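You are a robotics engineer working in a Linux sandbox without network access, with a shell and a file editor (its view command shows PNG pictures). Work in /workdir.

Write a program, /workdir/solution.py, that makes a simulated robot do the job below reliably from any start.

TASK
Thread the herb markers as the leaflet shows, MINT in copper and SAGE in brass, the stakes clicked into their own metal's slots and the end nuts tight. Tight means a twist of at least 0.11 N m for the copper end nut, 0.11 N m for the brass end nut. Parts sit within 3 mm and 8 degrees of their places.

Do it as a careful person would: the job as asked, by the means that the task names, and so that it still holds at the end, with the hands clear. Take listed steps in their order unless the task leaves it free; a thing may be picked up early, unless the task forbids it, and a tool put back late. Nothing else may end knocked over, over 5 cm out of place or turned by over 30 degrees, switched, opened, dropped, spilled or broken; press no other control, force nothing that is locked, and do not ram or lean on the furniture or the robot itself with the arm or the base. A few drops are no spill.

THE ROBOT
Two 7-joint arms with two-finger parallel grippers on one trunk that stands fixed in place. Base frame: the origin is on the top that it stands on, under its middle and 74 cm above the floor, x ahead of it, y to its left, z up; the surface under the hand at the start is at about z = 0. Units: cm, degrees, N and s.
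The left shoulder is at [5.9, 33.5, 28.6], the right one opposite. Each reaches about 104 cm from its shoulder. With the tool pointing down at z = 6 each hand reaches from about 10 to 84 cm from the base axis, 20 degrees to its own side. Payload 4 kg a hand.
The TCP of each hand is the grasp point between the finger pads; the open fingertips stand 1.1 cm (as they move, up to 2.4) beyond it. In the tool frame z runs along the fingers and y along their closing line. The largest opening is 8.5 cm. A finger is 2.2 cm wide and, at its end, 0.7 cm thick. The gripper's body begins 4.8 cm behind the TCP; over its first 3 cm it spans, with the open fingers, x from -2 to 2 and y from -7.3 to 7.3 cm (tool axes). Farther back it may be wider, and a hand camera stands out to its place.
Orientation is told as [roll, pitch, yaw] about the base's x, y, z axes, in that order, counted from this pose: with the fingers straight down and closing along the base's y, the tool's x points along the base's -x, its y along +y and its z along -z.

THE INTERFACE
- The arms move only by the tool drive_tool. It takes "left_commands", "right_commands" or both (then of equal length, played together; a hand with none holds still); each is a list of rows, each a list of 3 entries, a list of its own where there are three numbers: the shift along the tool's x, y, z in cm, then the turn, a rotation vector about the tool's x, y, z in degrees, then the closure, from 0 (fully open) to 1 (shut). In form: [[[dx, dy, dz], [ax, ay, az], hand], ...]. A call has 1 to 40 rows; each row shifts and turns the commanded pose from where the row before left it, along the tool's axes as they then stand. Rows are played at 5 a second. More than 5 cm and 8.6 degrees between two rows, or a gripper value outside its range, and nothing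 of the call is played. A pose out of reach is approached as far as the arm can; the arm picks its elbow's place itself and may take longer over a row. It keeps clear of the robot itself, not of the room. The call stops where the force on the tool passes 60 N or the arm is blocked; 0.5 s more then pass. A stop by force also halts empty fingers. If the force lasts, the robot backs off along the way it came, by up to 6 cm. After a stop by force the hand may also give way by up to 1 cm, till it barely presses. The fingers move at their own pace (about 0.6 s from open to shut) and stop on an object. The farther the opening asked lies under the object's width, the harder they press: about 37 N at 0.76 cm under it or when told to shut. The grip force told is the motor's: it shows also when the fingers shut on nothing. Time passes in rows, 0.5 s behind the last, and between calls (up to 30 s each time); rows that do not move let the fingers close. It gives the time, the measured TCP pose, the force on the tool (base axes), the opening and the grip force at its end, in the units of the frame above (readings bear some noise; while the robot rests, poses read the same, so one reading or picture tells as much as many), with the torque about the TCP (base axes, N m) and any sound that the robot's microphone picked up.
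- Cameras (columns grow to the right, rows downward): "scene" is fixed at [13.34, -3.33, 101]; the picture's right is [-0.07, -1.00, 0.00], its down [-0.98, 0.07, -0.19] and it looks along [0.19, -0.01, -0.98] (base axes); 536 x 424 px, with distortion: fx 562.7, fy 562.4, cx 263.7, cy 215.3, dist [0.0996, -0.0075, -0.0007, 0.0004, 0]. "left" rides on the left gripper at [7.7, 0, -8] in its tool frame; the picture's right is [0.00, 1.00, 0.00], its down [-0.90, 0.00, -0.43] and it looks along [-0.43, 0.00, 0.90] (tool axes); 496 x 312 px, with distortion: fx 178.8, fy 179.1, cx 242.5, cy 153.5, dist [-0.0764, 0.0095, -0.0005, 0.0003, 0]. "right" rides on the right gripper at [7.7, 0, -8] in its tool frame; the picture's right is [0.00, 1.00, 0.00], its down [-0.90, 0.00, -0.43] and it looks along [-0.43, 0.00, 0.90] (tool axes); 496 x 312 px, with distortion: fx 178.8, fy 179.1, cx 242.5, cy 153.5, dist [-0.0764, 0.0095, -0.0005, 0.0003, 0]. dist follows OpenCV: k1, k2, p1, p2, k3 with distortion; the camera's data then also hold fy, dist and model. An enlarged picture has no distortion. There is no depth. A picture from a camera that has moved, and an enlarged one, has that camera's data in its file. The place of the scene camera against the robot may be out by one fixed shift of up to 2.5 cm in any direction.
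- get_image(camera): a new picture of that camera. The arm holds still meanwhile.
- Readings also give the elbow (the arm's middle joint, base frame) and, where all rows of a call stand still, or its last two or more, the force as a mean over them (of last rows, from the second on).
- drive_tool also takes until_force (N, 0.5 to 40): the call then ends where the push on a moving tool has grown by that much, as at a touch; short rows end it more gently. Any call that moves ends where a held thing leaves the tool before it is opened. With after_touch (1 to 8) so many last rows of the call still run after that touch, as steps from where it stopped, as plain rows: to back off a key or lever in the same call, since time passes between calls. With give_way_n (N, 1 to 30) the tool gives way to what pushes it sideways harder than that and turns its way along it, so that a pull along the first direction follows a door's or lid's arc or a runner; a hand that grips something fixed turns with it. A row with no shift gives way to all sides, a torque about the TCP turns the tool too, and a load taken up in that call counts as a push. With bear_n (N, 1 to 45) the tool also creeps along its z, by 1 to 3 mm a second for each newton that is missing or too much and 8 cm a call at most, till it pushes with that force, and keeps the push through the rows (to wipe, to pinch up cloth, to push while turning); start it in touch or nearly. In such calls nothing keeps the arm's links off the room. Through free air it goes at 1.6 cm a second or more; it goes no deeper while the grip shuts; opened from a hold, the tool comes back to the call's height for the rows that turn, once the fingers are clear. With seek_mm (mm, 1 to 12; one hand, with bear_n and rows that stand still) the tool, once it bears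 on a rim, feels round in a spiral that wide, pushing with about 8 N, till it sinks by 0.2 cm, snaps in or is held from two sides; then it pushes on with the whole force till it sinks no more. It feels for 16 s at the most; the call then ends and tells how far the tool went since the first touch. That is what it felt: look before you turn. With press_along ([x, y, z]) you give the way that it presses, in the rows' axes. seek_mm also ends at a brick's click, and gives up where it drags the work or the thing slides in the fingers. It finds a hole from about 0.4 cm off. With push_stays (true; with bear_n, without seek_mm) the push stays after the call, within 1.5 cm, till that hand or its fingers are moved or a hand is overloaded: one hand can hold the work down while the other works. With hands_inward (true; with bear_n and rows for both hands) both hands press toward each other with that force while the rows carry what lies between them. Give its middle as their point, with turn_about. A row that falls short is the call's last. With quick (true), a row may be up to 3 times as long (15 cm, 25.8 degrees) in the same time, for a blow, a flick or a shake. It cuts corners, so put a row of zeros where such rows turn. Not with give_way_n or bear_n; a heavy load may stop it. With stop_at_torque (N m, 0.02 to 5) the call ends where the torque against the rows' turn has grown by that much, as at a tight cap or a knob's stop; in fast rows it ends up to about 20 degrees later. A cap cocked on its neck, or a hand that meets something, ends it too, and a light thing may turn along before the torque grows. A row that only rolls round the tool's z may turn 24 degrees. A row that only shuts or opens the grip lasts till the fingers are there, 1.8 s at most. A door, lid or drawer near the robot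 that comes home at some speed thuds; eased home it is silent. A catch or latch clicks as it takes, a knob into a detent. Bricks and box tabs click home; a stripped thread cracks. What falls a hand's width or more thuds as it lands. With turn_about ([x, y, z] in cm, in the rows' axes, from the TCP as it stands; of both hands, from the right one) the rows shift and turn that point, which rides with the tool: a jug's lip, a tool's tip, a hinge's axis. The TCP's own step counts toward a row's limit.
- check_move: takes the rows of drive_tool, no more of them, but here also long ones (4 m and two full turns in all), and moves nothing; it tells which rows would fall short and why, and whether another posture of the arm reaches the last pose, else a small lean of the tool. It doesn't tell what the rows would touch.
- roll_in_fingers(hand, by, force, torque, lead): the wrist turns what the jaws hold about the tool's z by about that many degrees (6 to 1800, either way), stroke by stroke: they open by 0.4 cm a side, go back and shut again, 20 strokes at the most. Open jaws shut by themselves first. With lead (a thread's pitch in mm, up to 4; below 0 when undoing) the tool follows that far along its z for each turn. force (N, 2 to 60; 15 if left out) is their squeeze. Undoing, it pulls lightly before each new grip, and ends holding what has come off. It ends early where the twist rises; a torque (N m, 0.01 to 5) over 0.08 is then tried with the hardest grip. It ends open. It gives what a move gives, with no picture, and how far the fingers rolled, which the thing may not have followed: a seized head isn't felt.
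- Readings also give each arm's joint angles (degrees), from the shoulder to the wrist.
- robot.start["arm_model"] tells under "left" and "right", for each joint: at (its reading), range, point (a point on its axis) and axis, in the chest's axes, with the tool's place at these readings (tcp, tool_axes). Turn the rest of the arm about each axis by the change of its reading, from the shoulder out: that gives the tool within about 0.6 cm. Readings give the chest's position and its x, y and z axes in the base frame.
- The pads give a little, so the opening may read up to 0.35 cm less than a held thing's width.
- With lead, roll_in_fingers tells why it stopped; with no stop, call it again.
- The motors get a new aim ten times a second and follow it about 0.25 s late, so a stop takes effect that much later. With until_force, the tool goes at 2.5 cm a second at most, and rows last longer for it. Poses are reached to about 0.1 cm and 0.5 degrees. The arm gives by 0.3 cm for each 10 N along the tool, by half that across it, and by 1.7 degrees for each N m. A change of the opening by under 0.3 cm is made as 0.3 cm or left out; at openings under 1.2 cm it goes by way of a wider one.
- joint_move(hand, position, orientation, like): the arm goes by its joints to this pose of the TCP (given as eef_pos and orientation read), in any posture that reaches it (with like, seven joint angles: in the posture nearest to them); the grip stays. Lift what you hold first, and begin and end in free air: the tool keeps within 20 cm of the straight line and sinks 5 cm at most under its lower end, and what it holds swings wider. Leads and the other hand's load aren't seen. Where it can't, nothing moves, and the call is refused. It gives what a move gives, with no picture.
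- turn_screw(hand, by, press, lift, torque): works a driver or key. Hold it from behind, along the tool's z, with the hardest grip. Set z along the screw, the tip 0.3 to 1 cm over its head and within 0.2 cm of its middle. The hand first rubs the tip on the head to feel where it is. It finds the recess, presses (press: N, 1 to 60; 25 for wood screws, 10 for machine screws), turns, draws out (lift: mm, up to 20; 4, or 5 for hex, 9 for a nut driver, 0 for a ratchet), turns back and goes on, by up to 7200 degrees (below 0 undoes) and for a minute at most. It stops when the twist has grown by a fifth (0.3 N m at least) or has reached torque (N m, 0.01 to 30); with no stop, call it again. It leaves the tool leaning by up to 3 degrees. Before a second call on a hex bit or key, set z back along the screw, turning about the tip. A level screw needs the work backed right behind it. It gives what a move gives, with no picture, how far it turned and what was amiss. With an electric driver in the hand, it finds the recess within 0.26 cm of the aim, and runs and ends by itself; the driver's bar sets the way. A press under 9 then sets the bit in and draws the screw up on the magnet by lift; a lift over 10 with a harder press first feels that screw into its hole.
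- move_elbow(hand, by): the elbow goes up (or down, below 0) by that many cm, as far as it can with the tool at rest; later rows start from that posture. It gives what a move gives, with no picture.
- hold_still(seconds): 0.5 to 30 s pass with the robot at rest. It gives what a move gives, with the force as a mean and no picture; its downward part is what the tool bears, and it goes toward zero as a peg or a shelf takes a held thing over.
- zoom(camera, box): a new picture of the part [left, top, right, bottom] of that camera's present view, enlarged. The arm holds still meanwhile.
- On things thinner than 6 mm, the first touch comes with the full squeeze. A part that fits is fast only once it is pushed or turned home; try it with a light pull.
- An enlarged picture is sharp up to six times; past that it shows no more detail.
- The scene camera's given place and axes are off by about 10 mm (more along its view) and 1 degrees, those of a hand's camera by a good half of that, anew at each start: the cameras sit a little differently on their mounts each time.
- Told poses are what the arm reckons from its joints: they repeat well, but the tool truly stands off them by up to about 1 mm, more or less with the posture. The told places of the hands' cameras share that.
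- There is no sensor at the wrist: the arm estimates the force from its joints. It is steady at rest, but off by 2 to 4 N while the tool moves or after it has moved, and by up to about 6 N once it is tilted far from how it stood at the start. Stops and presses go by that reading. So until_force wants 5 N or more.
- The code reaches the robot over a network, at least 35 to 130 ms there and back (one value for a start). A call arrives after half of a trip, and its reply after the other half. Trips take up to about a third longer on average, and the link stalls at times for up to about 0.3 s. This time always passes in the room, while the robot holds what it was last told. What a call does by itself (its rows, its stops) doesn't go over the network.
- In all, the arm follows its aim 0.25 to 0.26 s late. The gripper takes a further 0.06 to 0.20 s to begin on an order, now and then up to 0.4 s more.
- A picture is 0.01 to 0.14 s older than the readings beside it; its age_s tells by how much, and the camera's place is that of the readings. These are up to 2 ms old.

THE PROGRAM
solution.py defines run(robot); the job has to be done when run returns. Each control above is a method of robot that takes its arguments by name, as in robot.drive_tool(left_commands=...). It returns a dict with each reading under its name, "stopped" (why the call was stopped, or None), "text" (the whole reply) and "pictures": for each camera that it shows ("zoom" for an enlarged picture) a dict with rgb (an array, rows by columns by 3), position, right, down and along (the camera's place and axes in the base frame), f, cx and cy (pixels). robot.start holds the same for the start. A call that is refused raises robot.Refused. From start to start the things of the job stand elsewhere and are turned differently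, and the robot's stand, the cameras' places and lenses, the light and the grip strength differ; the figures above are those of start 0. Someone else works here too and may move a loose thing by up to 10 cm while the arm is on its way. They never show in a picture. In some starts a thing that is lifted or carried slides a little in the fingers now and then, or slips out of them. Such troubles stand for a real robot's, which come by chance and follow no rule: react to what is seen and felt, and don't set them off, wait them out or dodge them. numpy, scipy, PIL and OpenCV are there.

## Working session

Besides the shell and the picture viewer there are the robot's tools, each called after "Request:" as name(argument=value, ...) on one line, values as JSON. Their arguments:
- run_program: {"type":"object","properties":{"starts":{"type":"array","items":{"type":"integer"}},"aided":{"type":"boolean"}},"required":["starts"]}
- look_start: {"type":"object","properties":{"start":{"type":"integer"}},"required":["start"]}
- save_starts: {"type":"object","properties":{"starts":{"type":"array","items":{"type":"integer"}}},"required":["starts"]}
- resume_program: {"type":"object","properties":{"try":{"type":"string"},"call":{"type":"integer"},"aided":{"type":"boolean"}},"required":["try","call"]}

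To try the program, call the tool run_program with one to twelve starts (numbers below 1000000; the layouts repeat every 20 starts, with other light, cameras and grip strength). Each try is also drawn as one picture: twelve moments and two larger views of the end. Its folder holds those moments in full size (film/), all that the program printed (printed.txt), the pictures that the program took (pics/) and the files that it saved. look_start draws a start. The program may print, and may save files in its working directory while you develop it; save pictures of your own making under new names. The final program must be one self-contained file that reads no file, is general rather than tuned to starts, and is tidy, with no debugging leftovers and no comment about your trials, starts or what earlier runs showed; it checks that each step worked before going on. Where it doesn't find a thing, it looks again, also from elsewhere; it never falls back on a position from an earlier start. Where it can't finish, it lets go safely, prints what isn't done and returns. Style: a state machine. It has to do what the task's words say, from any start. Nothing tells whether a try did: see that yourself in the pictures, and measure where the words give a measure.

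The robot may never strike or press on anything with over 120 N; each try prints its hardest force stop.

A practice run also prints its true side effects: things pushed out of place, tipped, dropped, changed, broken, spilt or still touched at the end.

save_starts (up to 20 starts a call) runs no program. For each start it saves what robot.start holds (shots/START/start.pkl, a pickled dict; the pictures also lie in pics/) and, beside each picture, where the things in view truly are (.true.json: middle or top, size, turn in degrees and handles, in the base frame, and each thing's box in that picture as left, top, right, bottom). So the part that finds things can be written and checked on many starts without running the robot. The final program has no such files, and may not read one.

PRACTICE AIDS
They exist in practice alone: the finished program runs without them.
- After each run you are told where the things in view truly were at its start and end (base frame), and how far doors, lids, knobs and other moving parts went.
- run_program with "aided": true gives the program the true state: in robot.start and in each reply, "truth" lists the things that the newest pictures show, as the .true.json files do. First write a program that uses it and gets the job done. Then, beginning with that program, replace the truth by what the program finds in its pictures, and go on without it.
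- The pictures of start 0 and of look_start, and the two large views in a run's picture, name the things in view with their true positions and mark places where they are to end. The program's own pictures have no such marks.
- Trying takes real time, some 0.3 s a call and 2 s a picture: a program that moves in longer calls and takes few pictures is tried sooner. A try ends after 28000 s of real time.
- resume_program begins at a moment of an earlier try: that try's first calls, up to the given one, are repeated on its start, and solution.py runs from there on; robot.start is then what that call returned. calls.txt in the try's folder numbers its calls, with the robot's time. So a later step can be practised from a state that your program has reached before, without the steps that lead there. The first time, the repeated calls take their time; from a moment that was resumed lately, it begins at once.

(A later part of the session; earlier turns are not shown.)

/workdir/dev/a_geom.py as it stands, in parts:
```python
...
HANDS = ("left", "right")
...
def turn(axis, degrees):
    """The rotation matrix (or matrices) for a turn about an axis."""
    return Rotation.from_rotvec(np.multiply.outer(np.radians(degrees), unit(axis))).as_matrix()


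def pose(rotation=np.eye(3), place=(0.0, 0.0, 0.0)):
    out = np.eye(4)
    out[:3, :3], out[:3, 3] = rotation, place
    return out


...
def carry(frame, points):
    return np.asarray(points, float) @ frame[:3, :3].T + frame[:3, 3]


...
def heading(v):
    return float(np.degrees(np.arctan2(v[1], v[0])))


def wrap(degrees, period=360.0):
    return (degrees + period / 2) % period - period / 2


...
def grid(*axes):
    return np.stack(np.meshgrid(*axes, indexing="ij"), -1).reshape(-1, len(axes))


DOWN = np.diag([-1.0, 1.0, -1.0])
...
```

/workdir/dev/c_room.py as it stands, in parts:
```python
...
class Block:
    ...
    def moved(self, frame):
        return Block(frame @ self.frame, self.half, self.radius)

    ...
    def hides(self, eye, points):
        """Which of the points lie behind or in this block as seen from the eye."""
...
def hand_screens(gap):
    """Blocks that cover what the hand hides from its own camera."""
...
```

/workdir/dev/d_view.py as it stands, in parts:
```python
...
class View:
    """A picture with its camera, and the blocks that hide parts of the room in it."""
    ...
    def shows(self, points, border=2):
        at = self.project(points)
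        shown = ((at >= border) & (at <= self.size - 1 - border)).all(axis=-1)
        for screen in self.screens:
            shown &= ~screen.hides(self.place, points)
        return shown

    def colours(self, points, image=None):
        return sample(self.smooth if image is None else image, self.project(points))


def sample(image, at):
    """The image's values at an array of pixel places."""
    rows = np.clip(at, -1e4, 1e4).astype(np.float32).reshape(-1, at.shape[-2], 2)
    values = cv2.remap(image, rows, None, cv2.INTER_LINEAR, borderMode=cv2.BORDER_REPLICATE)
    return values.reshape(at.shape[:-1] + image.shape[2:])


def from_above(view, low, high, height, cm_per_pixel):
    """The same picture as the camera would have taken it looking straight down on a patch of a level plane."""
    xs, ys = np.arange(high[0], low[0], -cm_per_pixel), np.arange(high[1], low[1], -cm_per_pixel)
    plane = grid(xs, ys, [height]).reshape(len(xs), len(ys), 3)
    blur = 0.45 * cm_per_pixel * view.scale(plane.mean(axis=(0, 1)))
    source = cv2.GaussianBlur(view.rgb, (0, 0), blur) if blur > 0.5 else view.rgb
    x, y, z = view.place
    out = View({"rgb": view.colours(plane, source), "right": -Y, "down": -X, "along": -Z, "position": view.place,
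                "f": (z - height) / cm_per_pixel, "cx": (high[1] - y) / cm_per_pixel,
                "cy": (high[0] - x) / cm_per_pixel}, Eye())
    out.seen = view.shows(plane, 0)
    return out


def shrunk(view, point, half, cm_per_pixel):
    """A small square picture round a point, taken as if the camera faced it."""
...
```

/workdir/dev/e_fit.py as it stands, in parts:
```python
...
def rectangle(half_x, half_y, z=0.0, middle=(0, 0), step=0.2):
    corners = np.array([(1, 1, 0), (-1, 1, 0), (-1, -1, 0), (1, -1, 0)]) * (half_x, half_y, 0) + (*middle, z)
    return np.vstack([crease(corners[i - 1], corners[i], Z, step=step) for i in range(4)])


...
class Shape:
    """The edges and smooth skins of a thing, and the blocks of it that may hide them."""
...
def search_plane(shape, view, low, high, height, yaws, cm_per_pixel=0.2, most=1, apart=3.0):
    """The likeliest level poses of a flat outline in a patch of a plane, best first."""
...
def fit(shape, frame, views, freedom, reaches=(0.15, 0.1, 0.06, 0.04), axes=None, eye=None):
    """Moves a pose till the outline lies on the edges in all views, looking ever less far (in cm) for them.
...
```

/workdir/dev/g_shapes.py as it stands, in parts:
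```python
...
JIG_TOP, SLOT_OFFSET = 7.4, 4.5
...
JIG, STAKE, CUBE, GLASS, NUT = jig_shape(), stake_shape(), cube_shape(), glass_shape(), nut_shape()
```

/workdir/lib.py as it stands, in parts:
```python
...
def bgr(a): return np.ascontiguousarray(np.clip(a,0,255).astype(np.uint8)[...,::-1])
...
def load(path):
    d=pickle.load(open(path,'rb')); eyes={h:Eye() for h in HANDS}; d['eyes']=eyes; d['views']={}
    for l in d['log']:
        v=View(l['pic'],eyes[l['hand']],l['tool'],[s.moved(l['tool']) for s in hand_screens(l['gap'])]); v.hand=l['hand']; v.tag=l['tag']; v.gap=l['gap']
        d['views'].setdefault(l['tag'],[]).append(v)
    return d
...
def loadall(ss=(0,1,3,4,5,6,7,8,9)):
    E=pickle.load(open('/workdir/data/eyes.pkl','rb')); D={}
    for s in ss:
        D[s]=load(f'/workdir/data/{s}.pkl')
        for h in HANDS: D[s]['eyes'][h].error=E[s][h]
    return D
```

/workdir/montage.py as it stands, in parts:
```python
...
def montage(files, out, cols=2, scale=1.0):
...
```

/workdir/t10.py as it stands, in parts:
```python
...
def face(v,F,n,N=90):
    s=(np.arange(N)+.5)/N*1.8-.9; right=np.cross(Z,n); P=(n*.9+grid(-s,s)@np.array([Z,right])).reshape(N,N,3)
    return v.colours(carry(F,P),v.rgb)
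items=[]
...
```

```bash
cd /workdir; cat lib.py mock.py t6.py t7.py t10.py montage.py; ls shots/3 shots/3/pics; python3 -c "
import json
for t in json.load(open('shots/3/pics/000_scene.true.json')) if isinstance(json.load(open('shots/3/pics/000_scene.true.json')),list) else json.load(open('shots/3/pics/000_scene.true.json')).items(): print(t)
" | head -40
```

```text
# offline helpers (dev only)
import glob, pickle, os
for f in sorted(glob.glob('/workdir/dev/[a-w]_*.py')): exec(compile(open(f).read(),f,'exec'))
from montage import montage
np.set_printoptions(precision=2,suppress=True,linewidth=170)
def bgr(a): return np.ascontiguousarray(np.clip(a,0,255).astype(np.uint8)[...,::-1])
def ortho(v,x0,x1,y0,y1,z=0,res=.25):
    xs=np.arange(x1,x0,-res); ys=np.arange(y1,y0,-res); P=grid(xs,ys,[z]).reshape(len(xs),len(ys),3)
    im=bgr(v.colours(P,v.rgb)); at=v.project(P); loc=carry(inverse(v.frame),P)
    im[~((at>=0)&(at<v.size)).all(-1)|(loc[...,2]<.35*np.linalg.norm(loc,axis=-1))]=0
    for x in range(int(np.ceil(x0/10))*10,int(x1),10): cv2.line(im,(0,int((x1-x)/res)),(8,int((x1-x)/res)),(0,0,255)); cv2.putText(im,str(x),(8,int((x1-x)/res)+3),0,.35,(0,0,255))
    for y in range(int(np.ceil(y0/10))*10,int(y1),10): cv2.line(im,(int((y1-y)/res),im.shape[0]-1),(int((y1-y)/res),im.shape[0]-30),(0,0,255)); cv2.putText(im,str(y),(int((y1-y)/res)+1,im.shape[0]-3),0,.35,(0,0,255))
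    return im
def load(path):
    d=pickle.load(open(path,'rb')); eyes={h:Eye() for h in HANDS}; d['eyes']=eyes; d['views']={}
    for l in d['log']:
        v=View(l['pic'],eyes[l['hand']],l['tool'],[s.moved(l['tool']) for s in hand_screens(l['gap'])]); v.hand=l['hand']; v.tag=l['tag']; v.gap=l['gap']
        d['views'].setdefault(l['tag'],[]).append(v)
    return d
def overlay(v,shape,frame,col=(0,255,0),im=None,k=1):
    if im is None: im=cv2.resize(bgr(v.rgb),None,fx=k,fy=k,interpolation=cv2.INTER_CUBIC)
    _,at,n=shape.drawn(frame,v)
    for p in at: cv2.circle(im,tuple(np.round(((p+.5)*k-.5)*16).astype(int)),14,col,-1,cv2.LINE_AA,4)
    return im
def crop(v,im,P,half,k=1,out=200):
    c=(v.project(np.array(P))+.5)*k-.5; h=half*v.scale(P)*k; s=out/(2*h)
    return cv2.warpAffine(im,np.array([[s,0,out/2-c[0]*s],[0,s,out/2-c[1]*s]]),(out,out),flags=cv2.INTER_AREA)
def dims(make,p0,items,iters=3,reach=.06,names=None):
    """items: (frame, views, freedom, eye). alternates pose fits with a joint linear step on the dimensions."""
    p=np.array(p0,float)
    for it in range(iters):
        S=make(p); H=np.eye(len(p))*10; g=np.zeros(len(p)); q=[]
        for item in items:
            fr,views,free,eye=item
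            fr,a=fit(S,fr,views,free,(reach,reach*.7),eye=eye); item[0]=fr; q.append(a); Js=[];rs=[];ws=[]
            for v in views:
                px=max(reach*v.scale(fr[:3,3]),2); pts,n,t,c,off=edges_near(S,fr,v,px)
                if len(pts)<5: continue
                f=lambda P,F=fr:(v.project(carry(F,P))*n).sum(1); base=f(pts); cols=[]; e=carry(inverse(fr),v.place); P0=S.outline(e)[0]
                idx=[np.argmin(np.linalg.norm(P0-x,axis=1)) for x in pts]
                for k in range(len(p)):
                    P1=make(p+1e-5*np.eye(len(p))[k]).outline(e)[0]
                    cols.append((f(P1[idx])-base)/1e-5 if len(P1)==len(P0) else base*0)
                cols+=[(f(pts,fr@nudge(1e-5*e6))-base)/1e-5 for e6 in np.eye(6)]
                if eye:
                    e0=eye.error
                    for e6 in np.eye(6): eye.error=e0@nudge(1e-5*e6); cols.append((f(pts)-base)/1e-5)
                    eye.error=e0
                Js.append(np.column_stack(cols)); rs.append(off); ws.append(c/(1+(off/(px/2))**2)**2)
            J=np.vstack(Js); r=np.concatenate(rs); w=np.concatenate(ws); A=(J.T*w)@J; b=(J.T*w)@r; n_=len(p)
            sp=np.array(list(free)+([.8,.8,.8,1,1,1] if eye else []))*np.resize([1,1,1]+[np.pi/180]*3,J.shape[1]-n_)
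            Bi=np.linalg.inv(A[n_:,n_:]+np.diag(sp**-2.)); H+=A[:n_,:n_]-A[:n_,n_:]@Bi@A[n_:,:n_]; g+=b[:n_]-A[:n_,n_:]@Bi@b[n_:]
        p=p+np.linalg.solve(H,g); print(np.array2string(p,precision=3),'agree',np.round(np.mean(q),2),np.round(np.min(q),2))
    return p
def loadall(ss=(0,1,3,4,5,6,7,8,9)):
    E=pickle.load(open('/workdir/data/eyes.pkl','rb')); D={}
    for s in ss:
        D[s]=load(f'/workdir/data/{s}.pkl')
        for h in HANDS: D[s]['eyes'][h].error=E[s][h]
    return D
# kinematic stand-in for the robot (dev only)
from lib import *
class Mock:
    class Refused(Exception): pass
    def __init__(s,start):
        s.start=pickle.load(open(f'/workdir/shots/{start}/start.pkl','rb')); s.st=dict(s.start)
        s.truth=pickle.load(open(f'/workdir/data/{start}.pkl','rb'))['truth'] if start!=2 else {}
        s.start['truth']=list(s.truth.values())
        chest=pose(np.array(s.st["chest axes"]).T,s.st["chest position"]); s.arms={h:Arm(s.st["arm_model"][h],chest) for h in HANDS}; s.t=0; s.n=0
        s.mount={h:inverse(s.tool(h))@View(s.start['pictures'][h],Eye()).told for h in HANDS}
    def tool(s,h): return pose(Rotation.from_euler("xyz",s.st[h+"_orientation"],degrees=True).as_matrix()@DOWN,s.st[h+"_eef_pos"])
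    def put(s,h,T,q):
        s.st[h+'_eef_pos']=T[:3,3].tolist(); s.st[h+'_orientation']=Rotation.from_matrix(T[:3,:3]@DOWN).as_euler('xyz',degrees=True).tolist(); s.st[h+'_joint angles']=list(q)
    def reply(s,**k): s.n+=1; return {**s.st,'stopped':None,'text':'','time_s':s.t,**k}
    def joint_move(s,hand,position,orientation,like):
        s.t+=1+np.abs(np.array(like)-s.st[hand+'_joint angles']).max()/19
        s.put(hand,pose(Rotation.from_euler("xyz",orientation,degrees=True).as_matrix()@DOWN,position),like); return s.reply()
    def drive_tool(s,left_commands=None,right_commands=None,**o):
        for h,rows in (('left',left_commands),('right',right_commands)):
            if not rows: continue
            assert len(rows)<=40
            T=s.tool(h); s.t+=.5+len(rows)/5
            for d,a,c in rows:
                assert np.linalg.norm(d)<=5 and (np.linalg.norm(a)<=8.6 or (abs(a[0])+abs(a[1])<1e-9 and abs(a[2])<=24)) and 0<=c<=1,(d,a,c)
                T=T@nudge(np.r_[d,np.radians(a)])
            Q=s.arms[h].postures(T,np.arange(-80,100,2.)); q=Q[np.argmin(np.abs(Q-s.st[h+'_joint angles']).sum(1))]
            s.put(h,T,q); s.st[h+'_finger_gap']=8.5*(1-c) if c<.99 else 1.8
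        return s.reply()
    def zoom(s,camera,box):
        C=s.tool(camera)@s.mount[camera]
        return s.reply(pictures={'zoom':dict(rgb=np.random.randint(0,255,(312,496,3)).astype(np.uint8),position=C[:3,3],right=C[:3,0],down=C[:3,1],along=C[:3,2],f=179.,cx=248,cy=156)})
    def get_image(s,camera): return s.reply(truth=list(s.truth.values()))
    def hold_still(s,seconds): return s.reply()
    def roll_in_fingers(s,**k): return s.reply()
import sys,lib
from mock import *
g=lib.__dict__
for f in sys.argv[2:]: exec(compile(open(f'dev/{f}.py').read(),f,'exec'),g)
g['settle_eye']=lambda vs,J:(J,1); g['fit']=lambda S,F,*a,**k:(F,1)
r=Mock(int(sys.argv[1])); d=g['Dev'](r); rig=d.rig
try: g['body'](d,rig,d.truth,d.look,lambda *a:None)
except Exception:
    import traceback; traceback.print_exc(); tb=sys.exc_info()[2]
    while tb.tb_next: tb=tb.tb_next
    L=tb.tb_frame.f_locals
    if 'posture' in L: print(rig.hand_room(L['hand'],L['goal']),rig.arm_room(L['hand'],L['posture']),len(L['firsts']),len(L['lasts']),L['start'],L['posture'])
print(r.t,r.n)
from lib import *
import sys
d=load(sys.argv[1]+'/log.pkl'); ims=[]
for l in d['log']:
    if any(l['tag'].startswith(t) for t in sys.argv[4:]):
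        im=bgr(l['pic']['rgb']); cv2.putText(im,l['tag'],(4,14),0,.5,(0,255,255)); ims.append(im)
montage(ims,'v/m.png',int(sys.argv[2]),float(sys.argv[3]))
from lib import *
D=loadall(); acc={}
def face(v,F,n,N=90):
    s=(np.arange(N)+.5)/N*1.8-.9; right=np.cross(Z,n); P=(n*.9+grid(-s,s)@np.array([Z,right])).reshape(N,N,3)
    return v.colours(carry(F,P),v.rgb)
items=[]
for s,d in D.items():
    for k,vs in d['views'].items():
        if 'letter' in k and d['truth'][k]['tilt']==0:
            t=d['truth'][k]; F,a=fit(CUBE,pose(turn(Z,t['yaw']),t['centre']),vs,(.15,.15,.05,.01,.01,2),(.12,.08,.05,.03)); items.append((k,F,vs))
for k,F,vs in items:
    for v in vs:
        for n in (X,Y,-X,-Y):
            c=unit(v.place-F[:3,3])@(F[:3,:3]@n)
            if c>.3: p=face(v,F,n); acc.setdefault(k,[]).append(p)
ims=[]; M={}
for k,L in acc.items():
    m=np.mean(L,0); M[k]=m; ims.append(bgr(m)); g=np.linalg.norm(m-np.median(m[8:-8,8:-8].reshape(-1,3),0),axis=2)[10:-10,10:-10]; b=cv2.resize(g,None,fx=5,fy=5)>.5*np.percentile(g,98); ys,xs=np.nonzero(b)
    print(k,len(L),'top %.3f bottom %.3f left %.3f right %.3f'%(.7-ys.min()*.004,.7-(ys.max()+1)*.004,xs.min()*.004-.7,(xs.max()+1)*.004-.7))
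pickle.dump(M,open('data/letters.pkl','wb'))
e=load('runs/013_start3/log.pkl')
for l,v in zip([l for l in e['log'] if l['tag']=='at'][1:5],e['views']['at'][1:5]):
    v.eye.error=l['eye']; t=min([t for t in l['truth'] if 'letter' in t['name']],key=lambda t:np.linalg.norm(np.array(t['centre'])-l['tool'][:3,3]))
    F,a=fit(CUBE,pose(l['tool'][:3,:3]@DOWN,t['centre']),[v],(.15,.15,.1,.5,.5,2),(.12,.08,.05,.03,.02)); ims.append(bgr(face(v,F,-X))); print(t['name'],F[:3,3]-t['centre'],a)
montage(ims,'v/m.png',7,2.5)
import sys, cv2, numpy as np
def montage(files, out, cols=2, scale=1.0):
    ims=[cv2.imread(f) if isinstance(f,str) else f for f in files]
    ims=[cv2.resize(i,None,fx=scale,fy=scale,interpolation=cv2.INTER_CUBIC if scale>1 else cv2.INTER_AREA) for i in ims]
    h=max(i.shape[0] for i in ims); w=max(i.shape[1] for i in ims)
    rows=(len(ims)+cols-1)//cols
    M=np.zeros((rows*h,cols*w,3),np.uint8)
    for k,i in enumerate(ims):
        r,c=divmod(k,cols); M[r*h:r*h+i.shape[0],c*w:c*w+i.shape[1]]=i
    cv2.imwrite(out,M)
if __name__=='__main__':
    montage(sys.argv[4:],sys.argv[1],int(sys.argv[2]),float(sys.argv[3]))
shots/3:
pics
start.pkl

shots/3/pics:
000_left.json
000_left.png
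000_left.true.json
000_right.json
000_right.png
000_right.true.json
000_scene.json
000_scene.png
000_scene.true.json
('time_s', 0.0)
('things', [{'name': 'threading jig', 'centre': [30.3, 0.3, 3.7], 'size': [17.6, 9.0, 7.4], 'yaw': 54.0, 'tilt': 0, 'foot_top_z': [0.0, 7.4], 'box': [221, 176, 307, 254]}, {'name': 'round glass bead', 'centre': [42.3, -36.2, 0.6], 'size': [1.8, 1.8, 1.2], 'yaw': 81.0, 'tilt': 0, 'foot_top_z': [0.0, 1.2], 'box': [415, 163, 424, 172]}, {'name': 'teal letter bead', 'centre': [39.4, 25.6, 1.7], 'size': [1.8, 1.8, 1.8], 'yaw': -124.0, 'tilt': 0, 'foot_top_z': [0.8, 2.6], 'box': [148, 173, 161, 186]}, {'name': 'pink letter bead', 'centre': [20.9, 28.4, 0.9], 'size': [1.8, 1.8, 1.8], 'yaw': -100.0, 'tilt': 90, 'foot_top_z': [0.0, 1.8], 'box': [131, 253, 143, 264]}, {'name': 'yellow letter bead', 'centre': [33.9, 30.0, 1.7], 'size': [1.8, 1.8, 1.8], 'yaw': -174.0, 'tilt': 0, 'foot_top_z': [0.8, 2.6], 'box': [128, 197, 138, 208]}, {'name': 'red letter bead', 'centre': [25.4, 19.5, 1.7], 'size': [1.8, 1.8, 1.8], 'yaw': -17.0, 'tilt': 0, 'foot_top_z': [0.8, 2.6], 'box': [172, 231, 184, 243]}, {'name': 'round glass bead', 'centre': [26.0, -36.4, 0.6], 'size': [1.8, 1.8, 1.2], 'yaw': -95.0, 'tilt': 0, 'foot_top_z': [0.0, 1.2], 'box': [425, 229, 434, 238]}, {'name': 'blue letter bead', 'centre': [26.5, 15.2, 1.7], 'size': [1.8, 1.8, 1.8], 'yaw': 168.0, 'tilt': 0, 'foot_top_z': [0.8, 2.6], 'box': [192, 226, 203, 238]}, {'name': 'green letter bead', 'centre': [35.1, 36.7, 0.9], 'size': [1.8, 1.8, 1.8], 'yaw': 177.0, 'tilt': 90, 'foot_top_z': [0.0, 1.8], 'box': [99, 193, 110, 204]}, {'name': 'orange letter bead', 'centre': [25.3, 36.1, 0.9], 'size': [1.8, 1.8, 1.8], 'yaw': 155.0, 'tilt': 90, 'foot_top_z': [0.0, 1.8], 'box': [96, 234, 110, 246]}, {'name': 'purple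 letter bead', 'centre': [32.5, 21.2, 1.7], 'size': [1.8, 1.8, 1.8], 'yaw': -51.0, 'tilt': 0, 'foot_top_z': [0.8, 2.6], 'box': [166, 202, 178, 214]}, {'name': 'copper marker stake', 'centre': [33.0, -18.5, 2.8], 'size': [1.8, 1.8, 16.6], 'yaw': -90.0, 'tilt': 90, 'foot_top_z': [1.9, 3.7], 'box': [344, 168, 354, 237]}, {'name': 'copper end nut', 'centre': [24.0, -29.9, 1.7], 'size': [1.7, 1.7, 1.8], 'yaw': -153.0, 'tilt': 0, 'foot_top_z': [0.8, 2.6], 'box': [397, 237, 406, 246]}, {'name': 'brass marker stake', 'centre': [33.0, -24.0, 2.8], 'size': [1.8, 1.8, 16.6], 'yaw': -90.0, 'tilt': 90, 'foot_top_z': [1.9, 3.7], 'box': [368, 168, 379, 237]}, {'name': 'brass end nut', 'centre': [24.3, -13.6, 0.9], 'size': [1.7, 1.7, 1.8], 'yaw': -146.0, 'tilt': 0, 'foot_top_z': [0.0, 1.8], 'box': [322, 238, 330, 246]}, {'name': 'white letter bead', 'centre': [37.4, 20.9, 1.7], 'size': [1.8, 1.8, 1.8], 'yaw': -87.0, 'tilt': 0, 'foot_top_z': [0.8, 2.6], 'box': [170, 182, 179, 193]}])
```

View /workdir/start0/pics/000_scene.png

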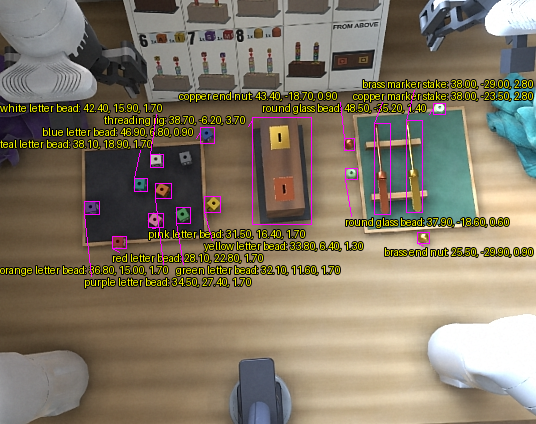

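```bash
cd /workdir; cat > t11.py <<'EOF'
from lib import *
import sys
D=loadall([int(a) for a in sys.argv[1:]]); ims=[]
for s,d in D.items():
    for v in d['views']['survey'][:1]+d['views']['middle']+d['views']['survey'][1:]:
        ims.append(bgr(v.rgb)[::-1,::-1]); print(v.rgb.shape,v.focal)
montage(ims,'v/m.png',3,1.2)
EOF
python3 t11.py 0 4 7
```

```text
(312, 496, 3) [304.3 304.3]
(312, 496, 3) [286.8 286.8]
(312, 496, 3) [304.3 304.3]
(312, 496, 3) [302.9 302.9]
(312, 496, 3) [287. 287.]
(312, 496, 3) [304.3 304.3]
(312, 496, 3) [302.9 302.9]
(312, 496, 3) [286.8 286.8]
(312, 496, 3) [303.7 303.7]
```

View /workdir/v/m.png

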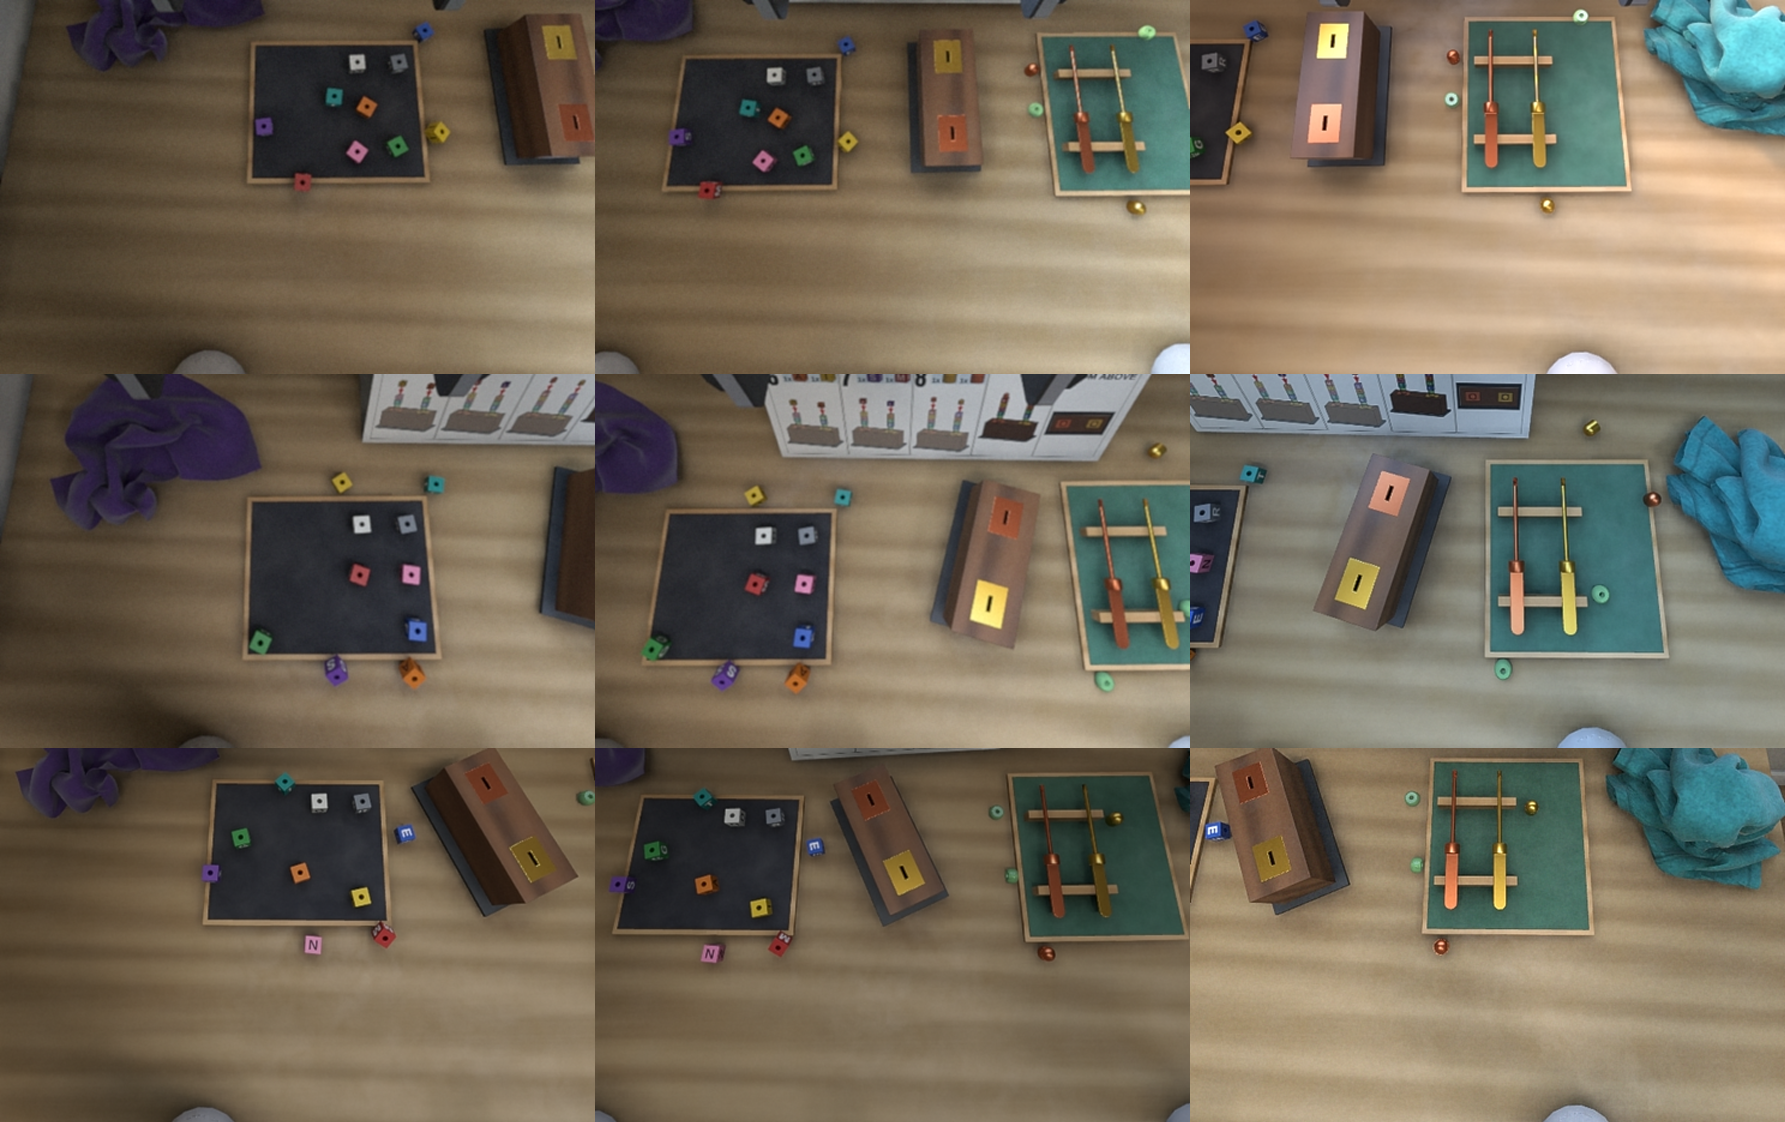

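```bash
cd /workdir; python3 montage.py v/m.png 3 0.9 $(for s in 0 4 7; do echo shots/$s/pics/000_left.png shots/$s/pics/000_scene.png shots/$s/pics/000_right.png; done)
```

```text
(no output)
```

View /workdir/v/m.png

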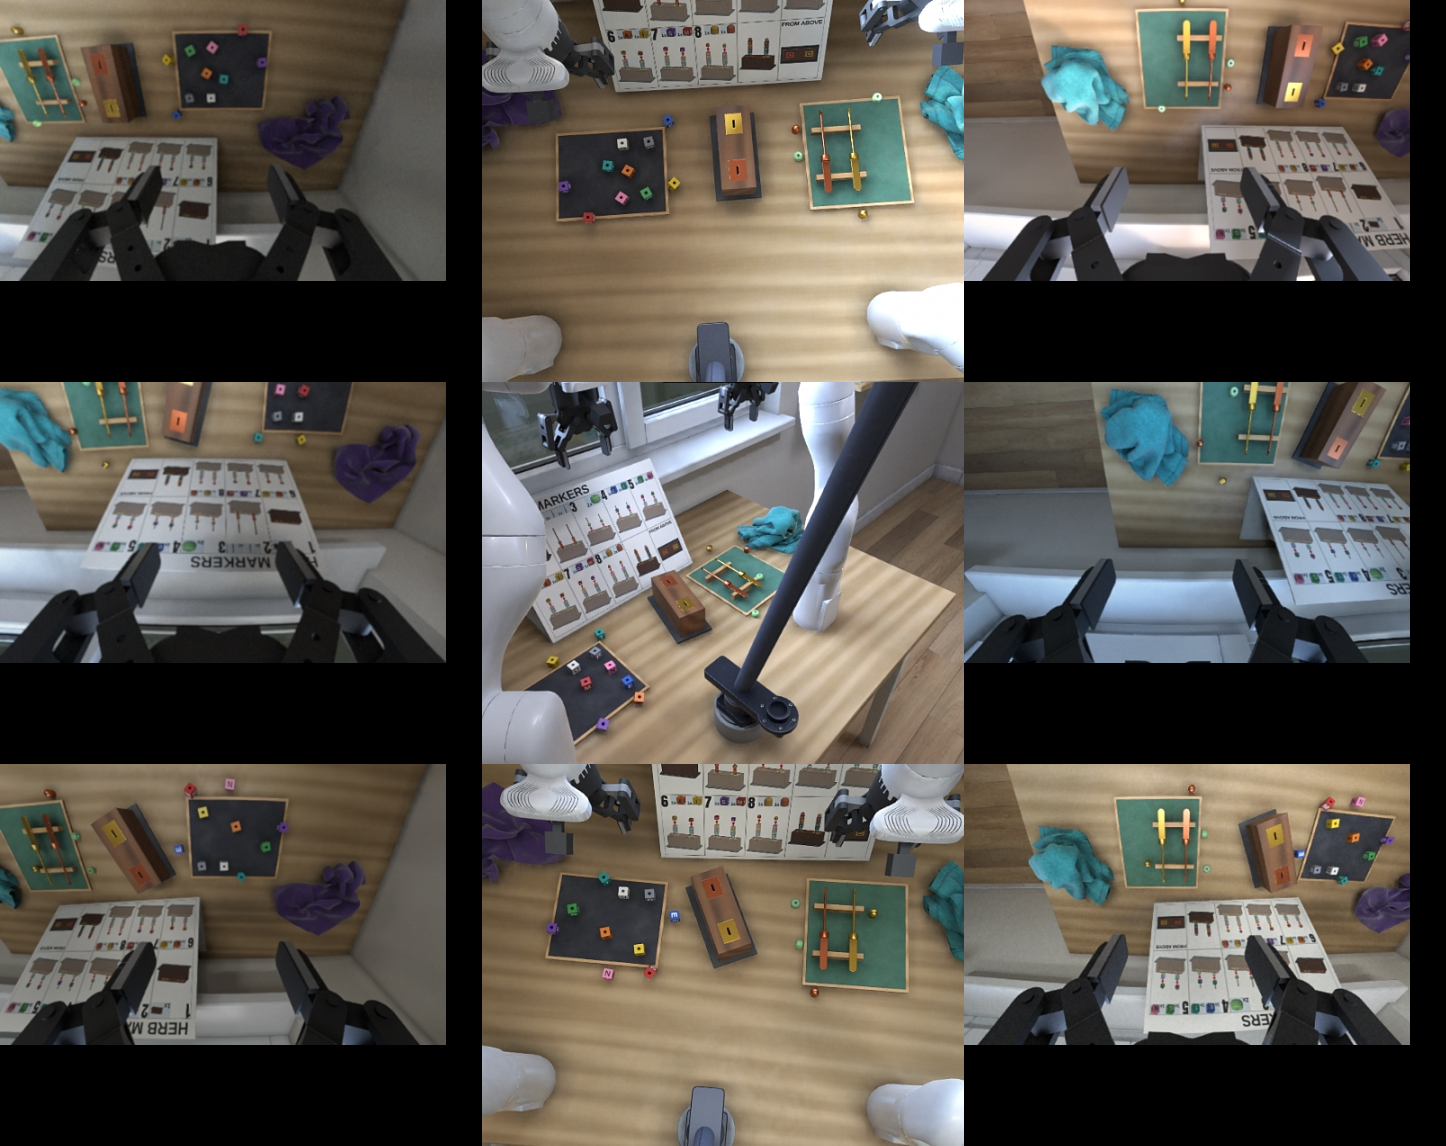

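```bash
cd /workdir
cat > t12.py <<'EOF'
from lib import *
D=loadall()
for s,d in D.items():
    print(s,[(k,t['centre'],t['size'],t['yaw']) for k,t in d['truth'].items() if not any(w in k for w in('bead','nut','glass','stake')) or 'board' in k])
print(d['truth'].keys())
EOF
python3 t12.py; cat t8.py t9.py
```

```text
from lib import *
d=load('runs/012_start3/log.pkl'); e=load('runs/013_start3/log.pkl')
def c(v,x0,y0,x1,y1,h=420): im=bgr(v.rgb)[y0:y1,x0:x1]; k=h/im.shape[0]; return cv2.resize(im,None,fx=k,fy=k,interpolation=cv2.INTER_CUBIC)
V=d['views']; W=e['views']
r1=np.hstack([c(V['hand_pre'][0],205,190,275,280),c(V['hand_at'][0],215,180,275,265),c(V['stake_done'][0],220,180,275,245),c(V['stake_left'][0],170,100,310,260),c(V['stake_left'][0],210,30,270,140)])
r2=np.hstack([c(W['at'][0],160,50,350,250),c(W['held'][0],160,40,350,240),c(W['at'][-1],150,30,340,240),c(W['held'][-1],150,30,340,240)])
w=max(r1.shape[1],r2.shape[1]); cv2.imwrite('v/m.png',np.vstack([np.pad(r,((0,0),(0,w-r.shape[1]),(0,0))) for r in (r1,r2)]))
from lib import *
D=loadall(); ims=[]
for s in (5,8):
    d=D[s]
    for v in (d['views']['survey'][0],d['views']['middle'][0],d['views']['survey'][1]): ims.append(bgr(v.rgb))
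print([(v.tool[:3,3],v.place,v.focal) for v in (d['views']['survey'][0],d['views']['middle'][0])])
montage(ims,'v/m.png',3,1.15)
for s,d in D.items():
    P=[(k,np.array(t['centre']),t['tilt']) for k,t in d['truth'].items() if ('bead' in k or 'glass' in k or 'nut' in k) and 'board' not in k]
    A=np.array([p[1] for p in P]); dd=np.linalg.norm(A[:,None,:2]-A[None,:,:2],axis=2)+99*np.eye(len(A))
    print(s,len(A),'nearest',np.sort(dd.min(1))[:6:2],'x',A[:,0].min(),A[:,0].max(),'y',A[:,1].min(),A[:,1].max(),[(p[0][:6],p[2]) for p in P if p[2]>2])Traceback (most recent call last):
  File "/workdir/t12.py", line 4, in <module>
    print(s,[(k,t['centre'],t['size'],t['yaw']) for k,t in d['truth'].items() if not any(w in k for w in('bead','nut','glass','stake')) or 'board' in k])
                            ~^^^^^^^^
KeyError: 'size'
```

```bash
cd /workdir; cat > t12.py <<'EOF'
from lib import *
D=loadall()
for s,d in D.items():
    print(s,[(k,t['centre'],t.get('size'),t.get('yaw')) for k,t in d['truth'].items() if not any(w in k for w in('bead','nut','glass','stake','jig')) or 'board' in k])
print(d['truth'].keys())
EOF
python3 t12.py
```

```text
0 [('green bead board', [37.9, -30.0, 1.3], [20.0, 22.0, 2.7], -90.0), ('leaflet', [63.3, -3.9, 13.3], [42.0, 19.3, 26.5], -91.0), ('black bead board', [36.9, 18.5, 0.4], [22.0, 18.0, 0.8], -90.0), ('teal t-shirt', [43.0, -53.7, 3.2], None, None)]
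1 [('leaflet', [52.4, 4.5, 13.3], [42.0, 19.3, 26.5], -89.0), ('purple cloth', [41.8, 43.3, 1.6], None, None), ('green bead board', [27.9, -30.0, 1.3], [20.0, 22.0, 2.7], -90.0), ('black bead board', [27.2, 19.3, 0.4], [22.0, 18.0, 0.8], -86.0), ('teal t-shirt', [33.0, -53.7, 3.2], None, None)]
3 [('green bead board', [32.9, -25.0, 1.3], [20.0, 22.0, 2.7], -90.0), ('teal t-shirt', [38.0, -48.7, 3.2], None, None), ('leaflet', [57.4, 0.7, 13.3], [42.0, 19.3, 26.5], -90.0), ('black bead board', [31.9, 23.5, 0.4], [22.0, 18.0, 0.8], -90.0), ('purple cloth', [46.7, 48.4, 1.6], None, None)]
4 [('leaflet', [52.0, -6.1, 13.3], [42.0, 19.3, 26.5], -91.0), ('teal t-shirt', [33.0, -53.7, 3.2], None, None), ('purple cloth', [41.8, 43.3, 1.6], None, None), ('green bead board', [28.2, -31.7, 1.3], [20.0, 22.0, 2.7], -90.0), ('black bead board', [26.9, 18.5, 0.4], [22.0, 18.0, 0.8], -90.0)]
5 [('leaflet', [51.9, 1.6, 13.3], [42.0, 19.3, 26.5], -91.0), ('green bead board', [27.9, -25.0, 1.3], [20.0, 22.0, 2.7], -90.0), ('black bead board', [26.9, 23.5, 0.4], [22.0, 18.0, 0.8], -90.0), ('teal t-shirt', [33.0, -48.7, 3.2], None, None)]
6 [('leaflet', [56.1, 0.9, 13.3], [42.0, 19.3, 26.5], -91.0), ('green bead board', [32.9, -30.0, 1.3], [20.0, 22.0, 2.7], -90.0), ('black bead board', [31.9, 18.5, 0.4], [22.0, 18.0, 0.8], -90.0), ('purple cloth', [46.8, 43.3, 1.6], None, None), ('teal t-shirt', [38.0, -53.7, 3.2], None, None)]
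7 [('green bead board', [38.5, -25.9, 1.3], [20.0, 22.0, 2.7], -90.0), ('teal t-shirt', [43.0, -48.7, 3.2], None, None), ('leaflet', [62.4, -6.6, 13.3], [42.0, 19.3, 26.5], -87.0), ('black bead board', [37.6, 22.9, 0.4], [22.0, 18.0, 0.8], -91.0)]
8 [('leaflet', [52.7, 11.4, 13.3], [42.0, 19.3, 26.5], -89.0), ('black bead board', [26.9, 28.5, 0.4], [22.0, 18.0, 0.8], -90.0), ('green bead board', [27.9, -20.0, 1.3], [20.0, 22.0, 2.7], -90.0), ('teal t-shirt', [33.0, -43.7, 3.2], None, None)]
9 [('leaflet', [53.1, -7.7, 13.3], [42.0, 19.3, 26.5], -90.0), ('black bead board', [26.9, 18.5, 0.4], [22.0, 18.0, 0.8], -90.0), ('teal t-shirt', [33.0, -53.7, 3.2], None, None), ('green bead board', [27.9, -30.0, 1.3], [20.0, 22.0, 2.7], -90.0)]
dict_keys(['threading jig', 'teal letter bead', 'pink letter bead', 'yellow letter bead', 'red letter bead', 'glass39_-41', 'blue letter bead', 'green letter bead', 'orange letter bead', 'purple letter bead', 'copper marker stake', 'copper end nut', 'brass marker stake', 'brass end nut', 'leaflet', 'grey letter bead', 'white letter bead', 'glass17_-19', 'black bead board', 'teal t-shirt', 'green bead board'])
```

```bash
cd /workdir; cat > dev/i_survey.py <<'EOF'


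# ---------------------------------------------------------------- surveying the table

LOW, HIGH = np.array([4.0, -62.0]), np.array([62.0, 56.0])
BOARD_TOP, RIM = 0.8, 0.55
BOARD_HALVES = {"left": (9.0, 11.0), "right": (11.0, 10.0)}


def find_level(shape, views, low, high, height, yaws):
    """The level pose of a flat outline that fits best in any of the views, and how well it fits."""
    found = []
    for view in views:
        guess = search_plane(shape, view, low, high, height, yaws, 0.25)[0]
        frame, share = fit(shape, guess, [view], (1, 1, 0.4, 0.01, 0.01, 3), (0.4, 0.3, 0.2))
        found.append((pose(frame[:3, :3], (*frame[:2, 3], height)),
                      share * view.shows(carry(frame, shape.edges[:, :3])).mean()))
    return max(found, key=lambda pair: pair[1])


def find_board(side, views):
    half_x, half_y = BOARD_HALVES[side]
    shape = Shape([rectangle(half_x - inset, half_y - inset, step=0.8) for inset in (0, RIM)])
    low, high = ((5, -5), (60, 55)) if side == "left" else ((5, -55), (60, 5))
    return find_level(shape, views, low, high, BOARD_TOP, np.arange(-12, 12.1, 2))


def find_leaflet(views):
    """The leaflet's frame: the middle of its foot, with z up its sloping face. It is whiter than what borders it."""
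    foot, up = np.linspace(-20.3, 20.3, 16), np.linspace(1, 9, 6)
    inside = np.vstack([grid([0], foot, [0.5]), grid([0], (-20.6, 20.6), up)])
    outside = np.vstack([grid([-0.35], foot, [-0.6]), grid([0], (-21.7, 21.7), up)])
    places = grid(np.arange(25, 66, 0.5), np.arange(-25, 25.1, 0.75), [0.0])
    best = (-np.inf, None)
    whiteness = [np.dstack([np.log(v.smooth.min(axis=2) + 8), 1.5 * np.log((v.smooth[..., 2] + 8) / (v.smooth[..., 0] + 8))])
                 for v in views]
    for yaw in np.arange(-8, 8.1, 2):
        rotation = turn(Z, yaw) @ turn(Y, 30)
        inner, outer = (places[:, None] + points @ rotation.T for points in (inside, outside))
        scores = sum((np.clip((view.colours(inner, white) - view.colours(outer, white)).min(axis=-1), -0.1, 0.25)
                      * view.shows(inner)).mean(axis=1) for view, white in zip(views, whiteness)) / len(views)
        best = max(best, (scores.max(), pose(rotation, places[scores.argmax()])), key=lambda pair: pair[0])
    return best[::-1]


def chroma(rgb):
    return (rgb + 4) / (rgb + 4).sum(axis=-1, keepdims=True)


class Heaps:
    """Crumpled cloths: large patches unlike the table in colour, taken to rise from their edges."""

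    CELL, SLOPE, TOP = 0.5, 1.2, 11.0

    def __init__(self, views, known):
        votes = 0
        self.corner = HIGH + 12
        for view in views:
            above = from_above(view, LOW - 12, self.corner, 0.0, self.CELL)
            free = above.seen & ~np.any([block.hides(view.place, above.plane) for block in known], axis=0)
            colour = chroma(above.rgb)
            odd = np.linalg.norm(colour - np.median(colour[free], axis=0), axis=-1) > 0.13
            votes = votes + free * np.where(odd, 1.0, -1.0)
        cloth = ndimage.binary_opening(ndimage.binary_closing(votes > 0, iterations=1), np.ones((7, 7)))
        cloth[0, 0] = True
        self.outside = self.CELL * (ndimage.distance_transform_edt(~cloth) - ndimage.distance_transform_edt(cloth))

    def distance(self, points):
        cells = np.clip(np.round((self.corner - points[..., :2]) / self.CELL), 0, np.array(self.outside.shape) - 1)
        outside = self.outside[tuple(np.moveaxis(cells.astype(int), -1, 0))]
        return np.maximum((self.SLOPE * outside + points[..., 2] - 1.5) / np.hypot(self.SLOPE, 1), points[..., 2] - self.TOP)


def spots_in(view, low, high, screens, cell=0.15):
    """Places, colours and contrasts of bead-sized patches that stand out from what lies round them."""
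    above = from_above(view, low, high, 1.6, cell)
    light = np.log(cv2.GaussianBlur(above.rgb, (0, 0), 0.1 / cell) + 10)
    mean = light.mean(axis=2, keepdims=True)
    features = np.concatenate([2.0 * (light - mean), 0.8 * mean], axis=2)
    inner = cv2.GaussianBlur(features, (0, 0), 0.3 / cell)
    reach = int(np.ceil(1.7 / cell))
    wide = np.pad(cv2.GaussianBlur(features, (0, 0), 0.15 / cell), ((reach, reach), (reach, reach), (0, 0)), mode="edge")
    rows, columns = inner.shape[:2]
    offsets = np.round(reach + 1.7 / cell * (turn(Z, np.arange(0, 360, 22.5)) @ X)[:, :2]).astype(int)
    unlike = np.sort([np.linalg.norm(inner - wide[v:v + rows, u:u + columns], axis=-1) for u, v in offsets], axis=0)
    contrast = cv2.GaussianBlur(unlike[1:6].mean(axis=0), (0, 0), 0.25 / cell)
    contrast *= ndimage.binary_erosion(above.seen, iterations=int(1 / cell))
    for screen in screens:
        contrast *= ~screen.hides(view.place, above.plane)
    peaks = (contrast == ndimage.maximum_filter(contrast, int(2.4 / cell))) & (contrast > 0.1)
    disc = grid(*[np.arange(-4, 5)] * 2)
    disc = disc[np.abs(np.hypot(*disc.T) - 3.5) < 1] * 0.15 / cell
    return [(above.plane[v, u], np.median(sample(above.rgb, (disc + (u, v))[None])[0], axis=0), contrast[v, u])
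            for v, u in np.argwhere(peaks)]
EOF
python3 - <<'EOF'
import re
p='/workdir/dev/d_view.py'; s=open(p).read()
s=s.replace("""    out.seen = view.shows(plane, 0)
    return out


def shrunk""","""    out.plane, out.seen = plane, view.shows(plane, 0)
    return out


def shrunk""")
open(p,'w').write(s)
p='/workdir/lib.py'; s=open(p).read()
s+='''
def start_views(s,d):
    st=pickle.load(open(f'/workdir/shots/{s}/start.pkl','rb')); out=[]
    st=d['start']
    for h in HANDS:
        T=pose(Rotation.from_euler("xyz",st[h+"_orientation"],degrees=True).as_matrix()@DOWN,st[h+"_eef_pos"])
        out.append(View(st['pictures'][h],d['eyes'][h],T,[b.moved(T) for b in hand_screens(8.5)]))
    return out
def parts_of(d): return {k:t for k,t in d['truth'].items() if ('bead' in k or 'glass' in k or 'nut' in k) and 'board' not in k}
'''
open(p,'w').write(s)
EOF
cat > t12.py <<'EOF'
from lib import *
import time
D=loadall(); R={}
for s,d in D.items():
    t0=time.time(); T=d['truth']; vs=d['views']['survey']+d['views']['middle']; sv=start_views(s,d)
    J,a=find_level(JIG,vs,(8,-30),(58,30),JIG_TOP,np.arange(0,180,3.)); t1=time.time()
    print(s,'jig',J[:2,3]-T['threading jig']['centre'][:2],round(wrap(heading(J[:,0])-T['threading jig']['yaw'],180),1),round(a,2),end=' ')
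    B={}
    for h,n,v in (('left','black bead board',vs[0]),('right','green bead board',vs[1])):
        B[h],a=find_board(h,[v,vs[2]]); print(h,B[h][:2,3]-T[n]['centre'][:2],round(wrap(heading(B[h][:,0])-T[n]['yaw'],90),1),round(a,2),end=' ')
    t2=time.time(); L,a=find_leaflet(sv); t=T['leaflet']
    print('leaf',L[:2,3]-carry(pose(turn(Z,t['yaw']+90),t['centre']),(-9.65,0,0))[:2],round(heading(L[:,1])-90-t['yaw']-90,1),round(a,2),'t %.1f %.1f %.1f'%(t1-t0,t2-t1,time.time()-t2))
    R[s]=dict(J=J,B=B,L=L)
pickle.dump(R,open('data/scene.pkl','wb'))
EOF
python3 t12.py
```

```text
0 jig [ 0.09 -0.17] -0.6 0.9 left [-0.1   0.05] 0.3 0.92 right [ 0.   -0.23] -0.2 0.95 leaf [-0.15 -0.27] 1.0 0.24 t 0.9 0.4 2.7
1 jig [ 0.08 -0.12] -0.5 0.91 left [ 0.08 -0.18] -0.7 0.92 right [-0.17 -0.11] -0.3 0.95 leaf [ 0.25 -0.83] 1.0 0.2 t 0.8 0.4 2.8
3 jig [-0.05 -0.17] -1.3 0.88 left [-0.54 -0.27] -0.7 0.79 right [-0.32 -0.33] -0.8 0.97 leaf [ 0.25 -0.2 ] 0.0 0.19 t 0.8 0.4 2.7
4 jig [-0.06 -0.14] 0.4 0.94 left [-0.11 -0.08] 0.2 0.96 right [-0.02 -0.23] 0.2 0.95 leaf [ 0.15 -0.32] 1.0 0.2 t 0.8 0.4 2.5
5 jig [0.09 0.13] -0.2 0.9 left [0.02 0.09] -0.1 0.92 right [-0.11 -0.1 ] -0.4 0.95 leaf [ 0.25 -0.52] 1.0 0.25 t 0.8 0.5 2.8
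6 jig [-0.05 -0.07] -0.3 0.92 left [ 0.09 -0.07] -1.0 0.93 right [-0.07 -0.13] 0.1 0.93 leaf [ 0.05 -0.57] 1.0 0.22 t 0.8 0.4 2.7
7 jig [0.18 0.19] -0.4 0.85 left [0.18 0.25] 0.3 0.94 right [ 0.03 -0.05] 0.2 0.96 leaf [0.24 0.11] -1.0 0.25 t 0.8 0.4 2.8
8 jig [-0.14 -0.01] -0.5 0.95 left [-0.56  0.01] -0.5 0.78 right [-0.1  -0.07] -0.5 0.95 leaf [ 0.45 -0.23] -1.0 0.19 t 0.8 0.4 2.7
9 jig [-0.17 -0.11] -0.1 0.9 left [-0.26 -0.2 ] -0.4 0.92 right [ 0.   -0.14] 0.1 0.95 leaf [ 0.05 -0.05] 0.0 0.21 t 0.8 0.4 2.7
```

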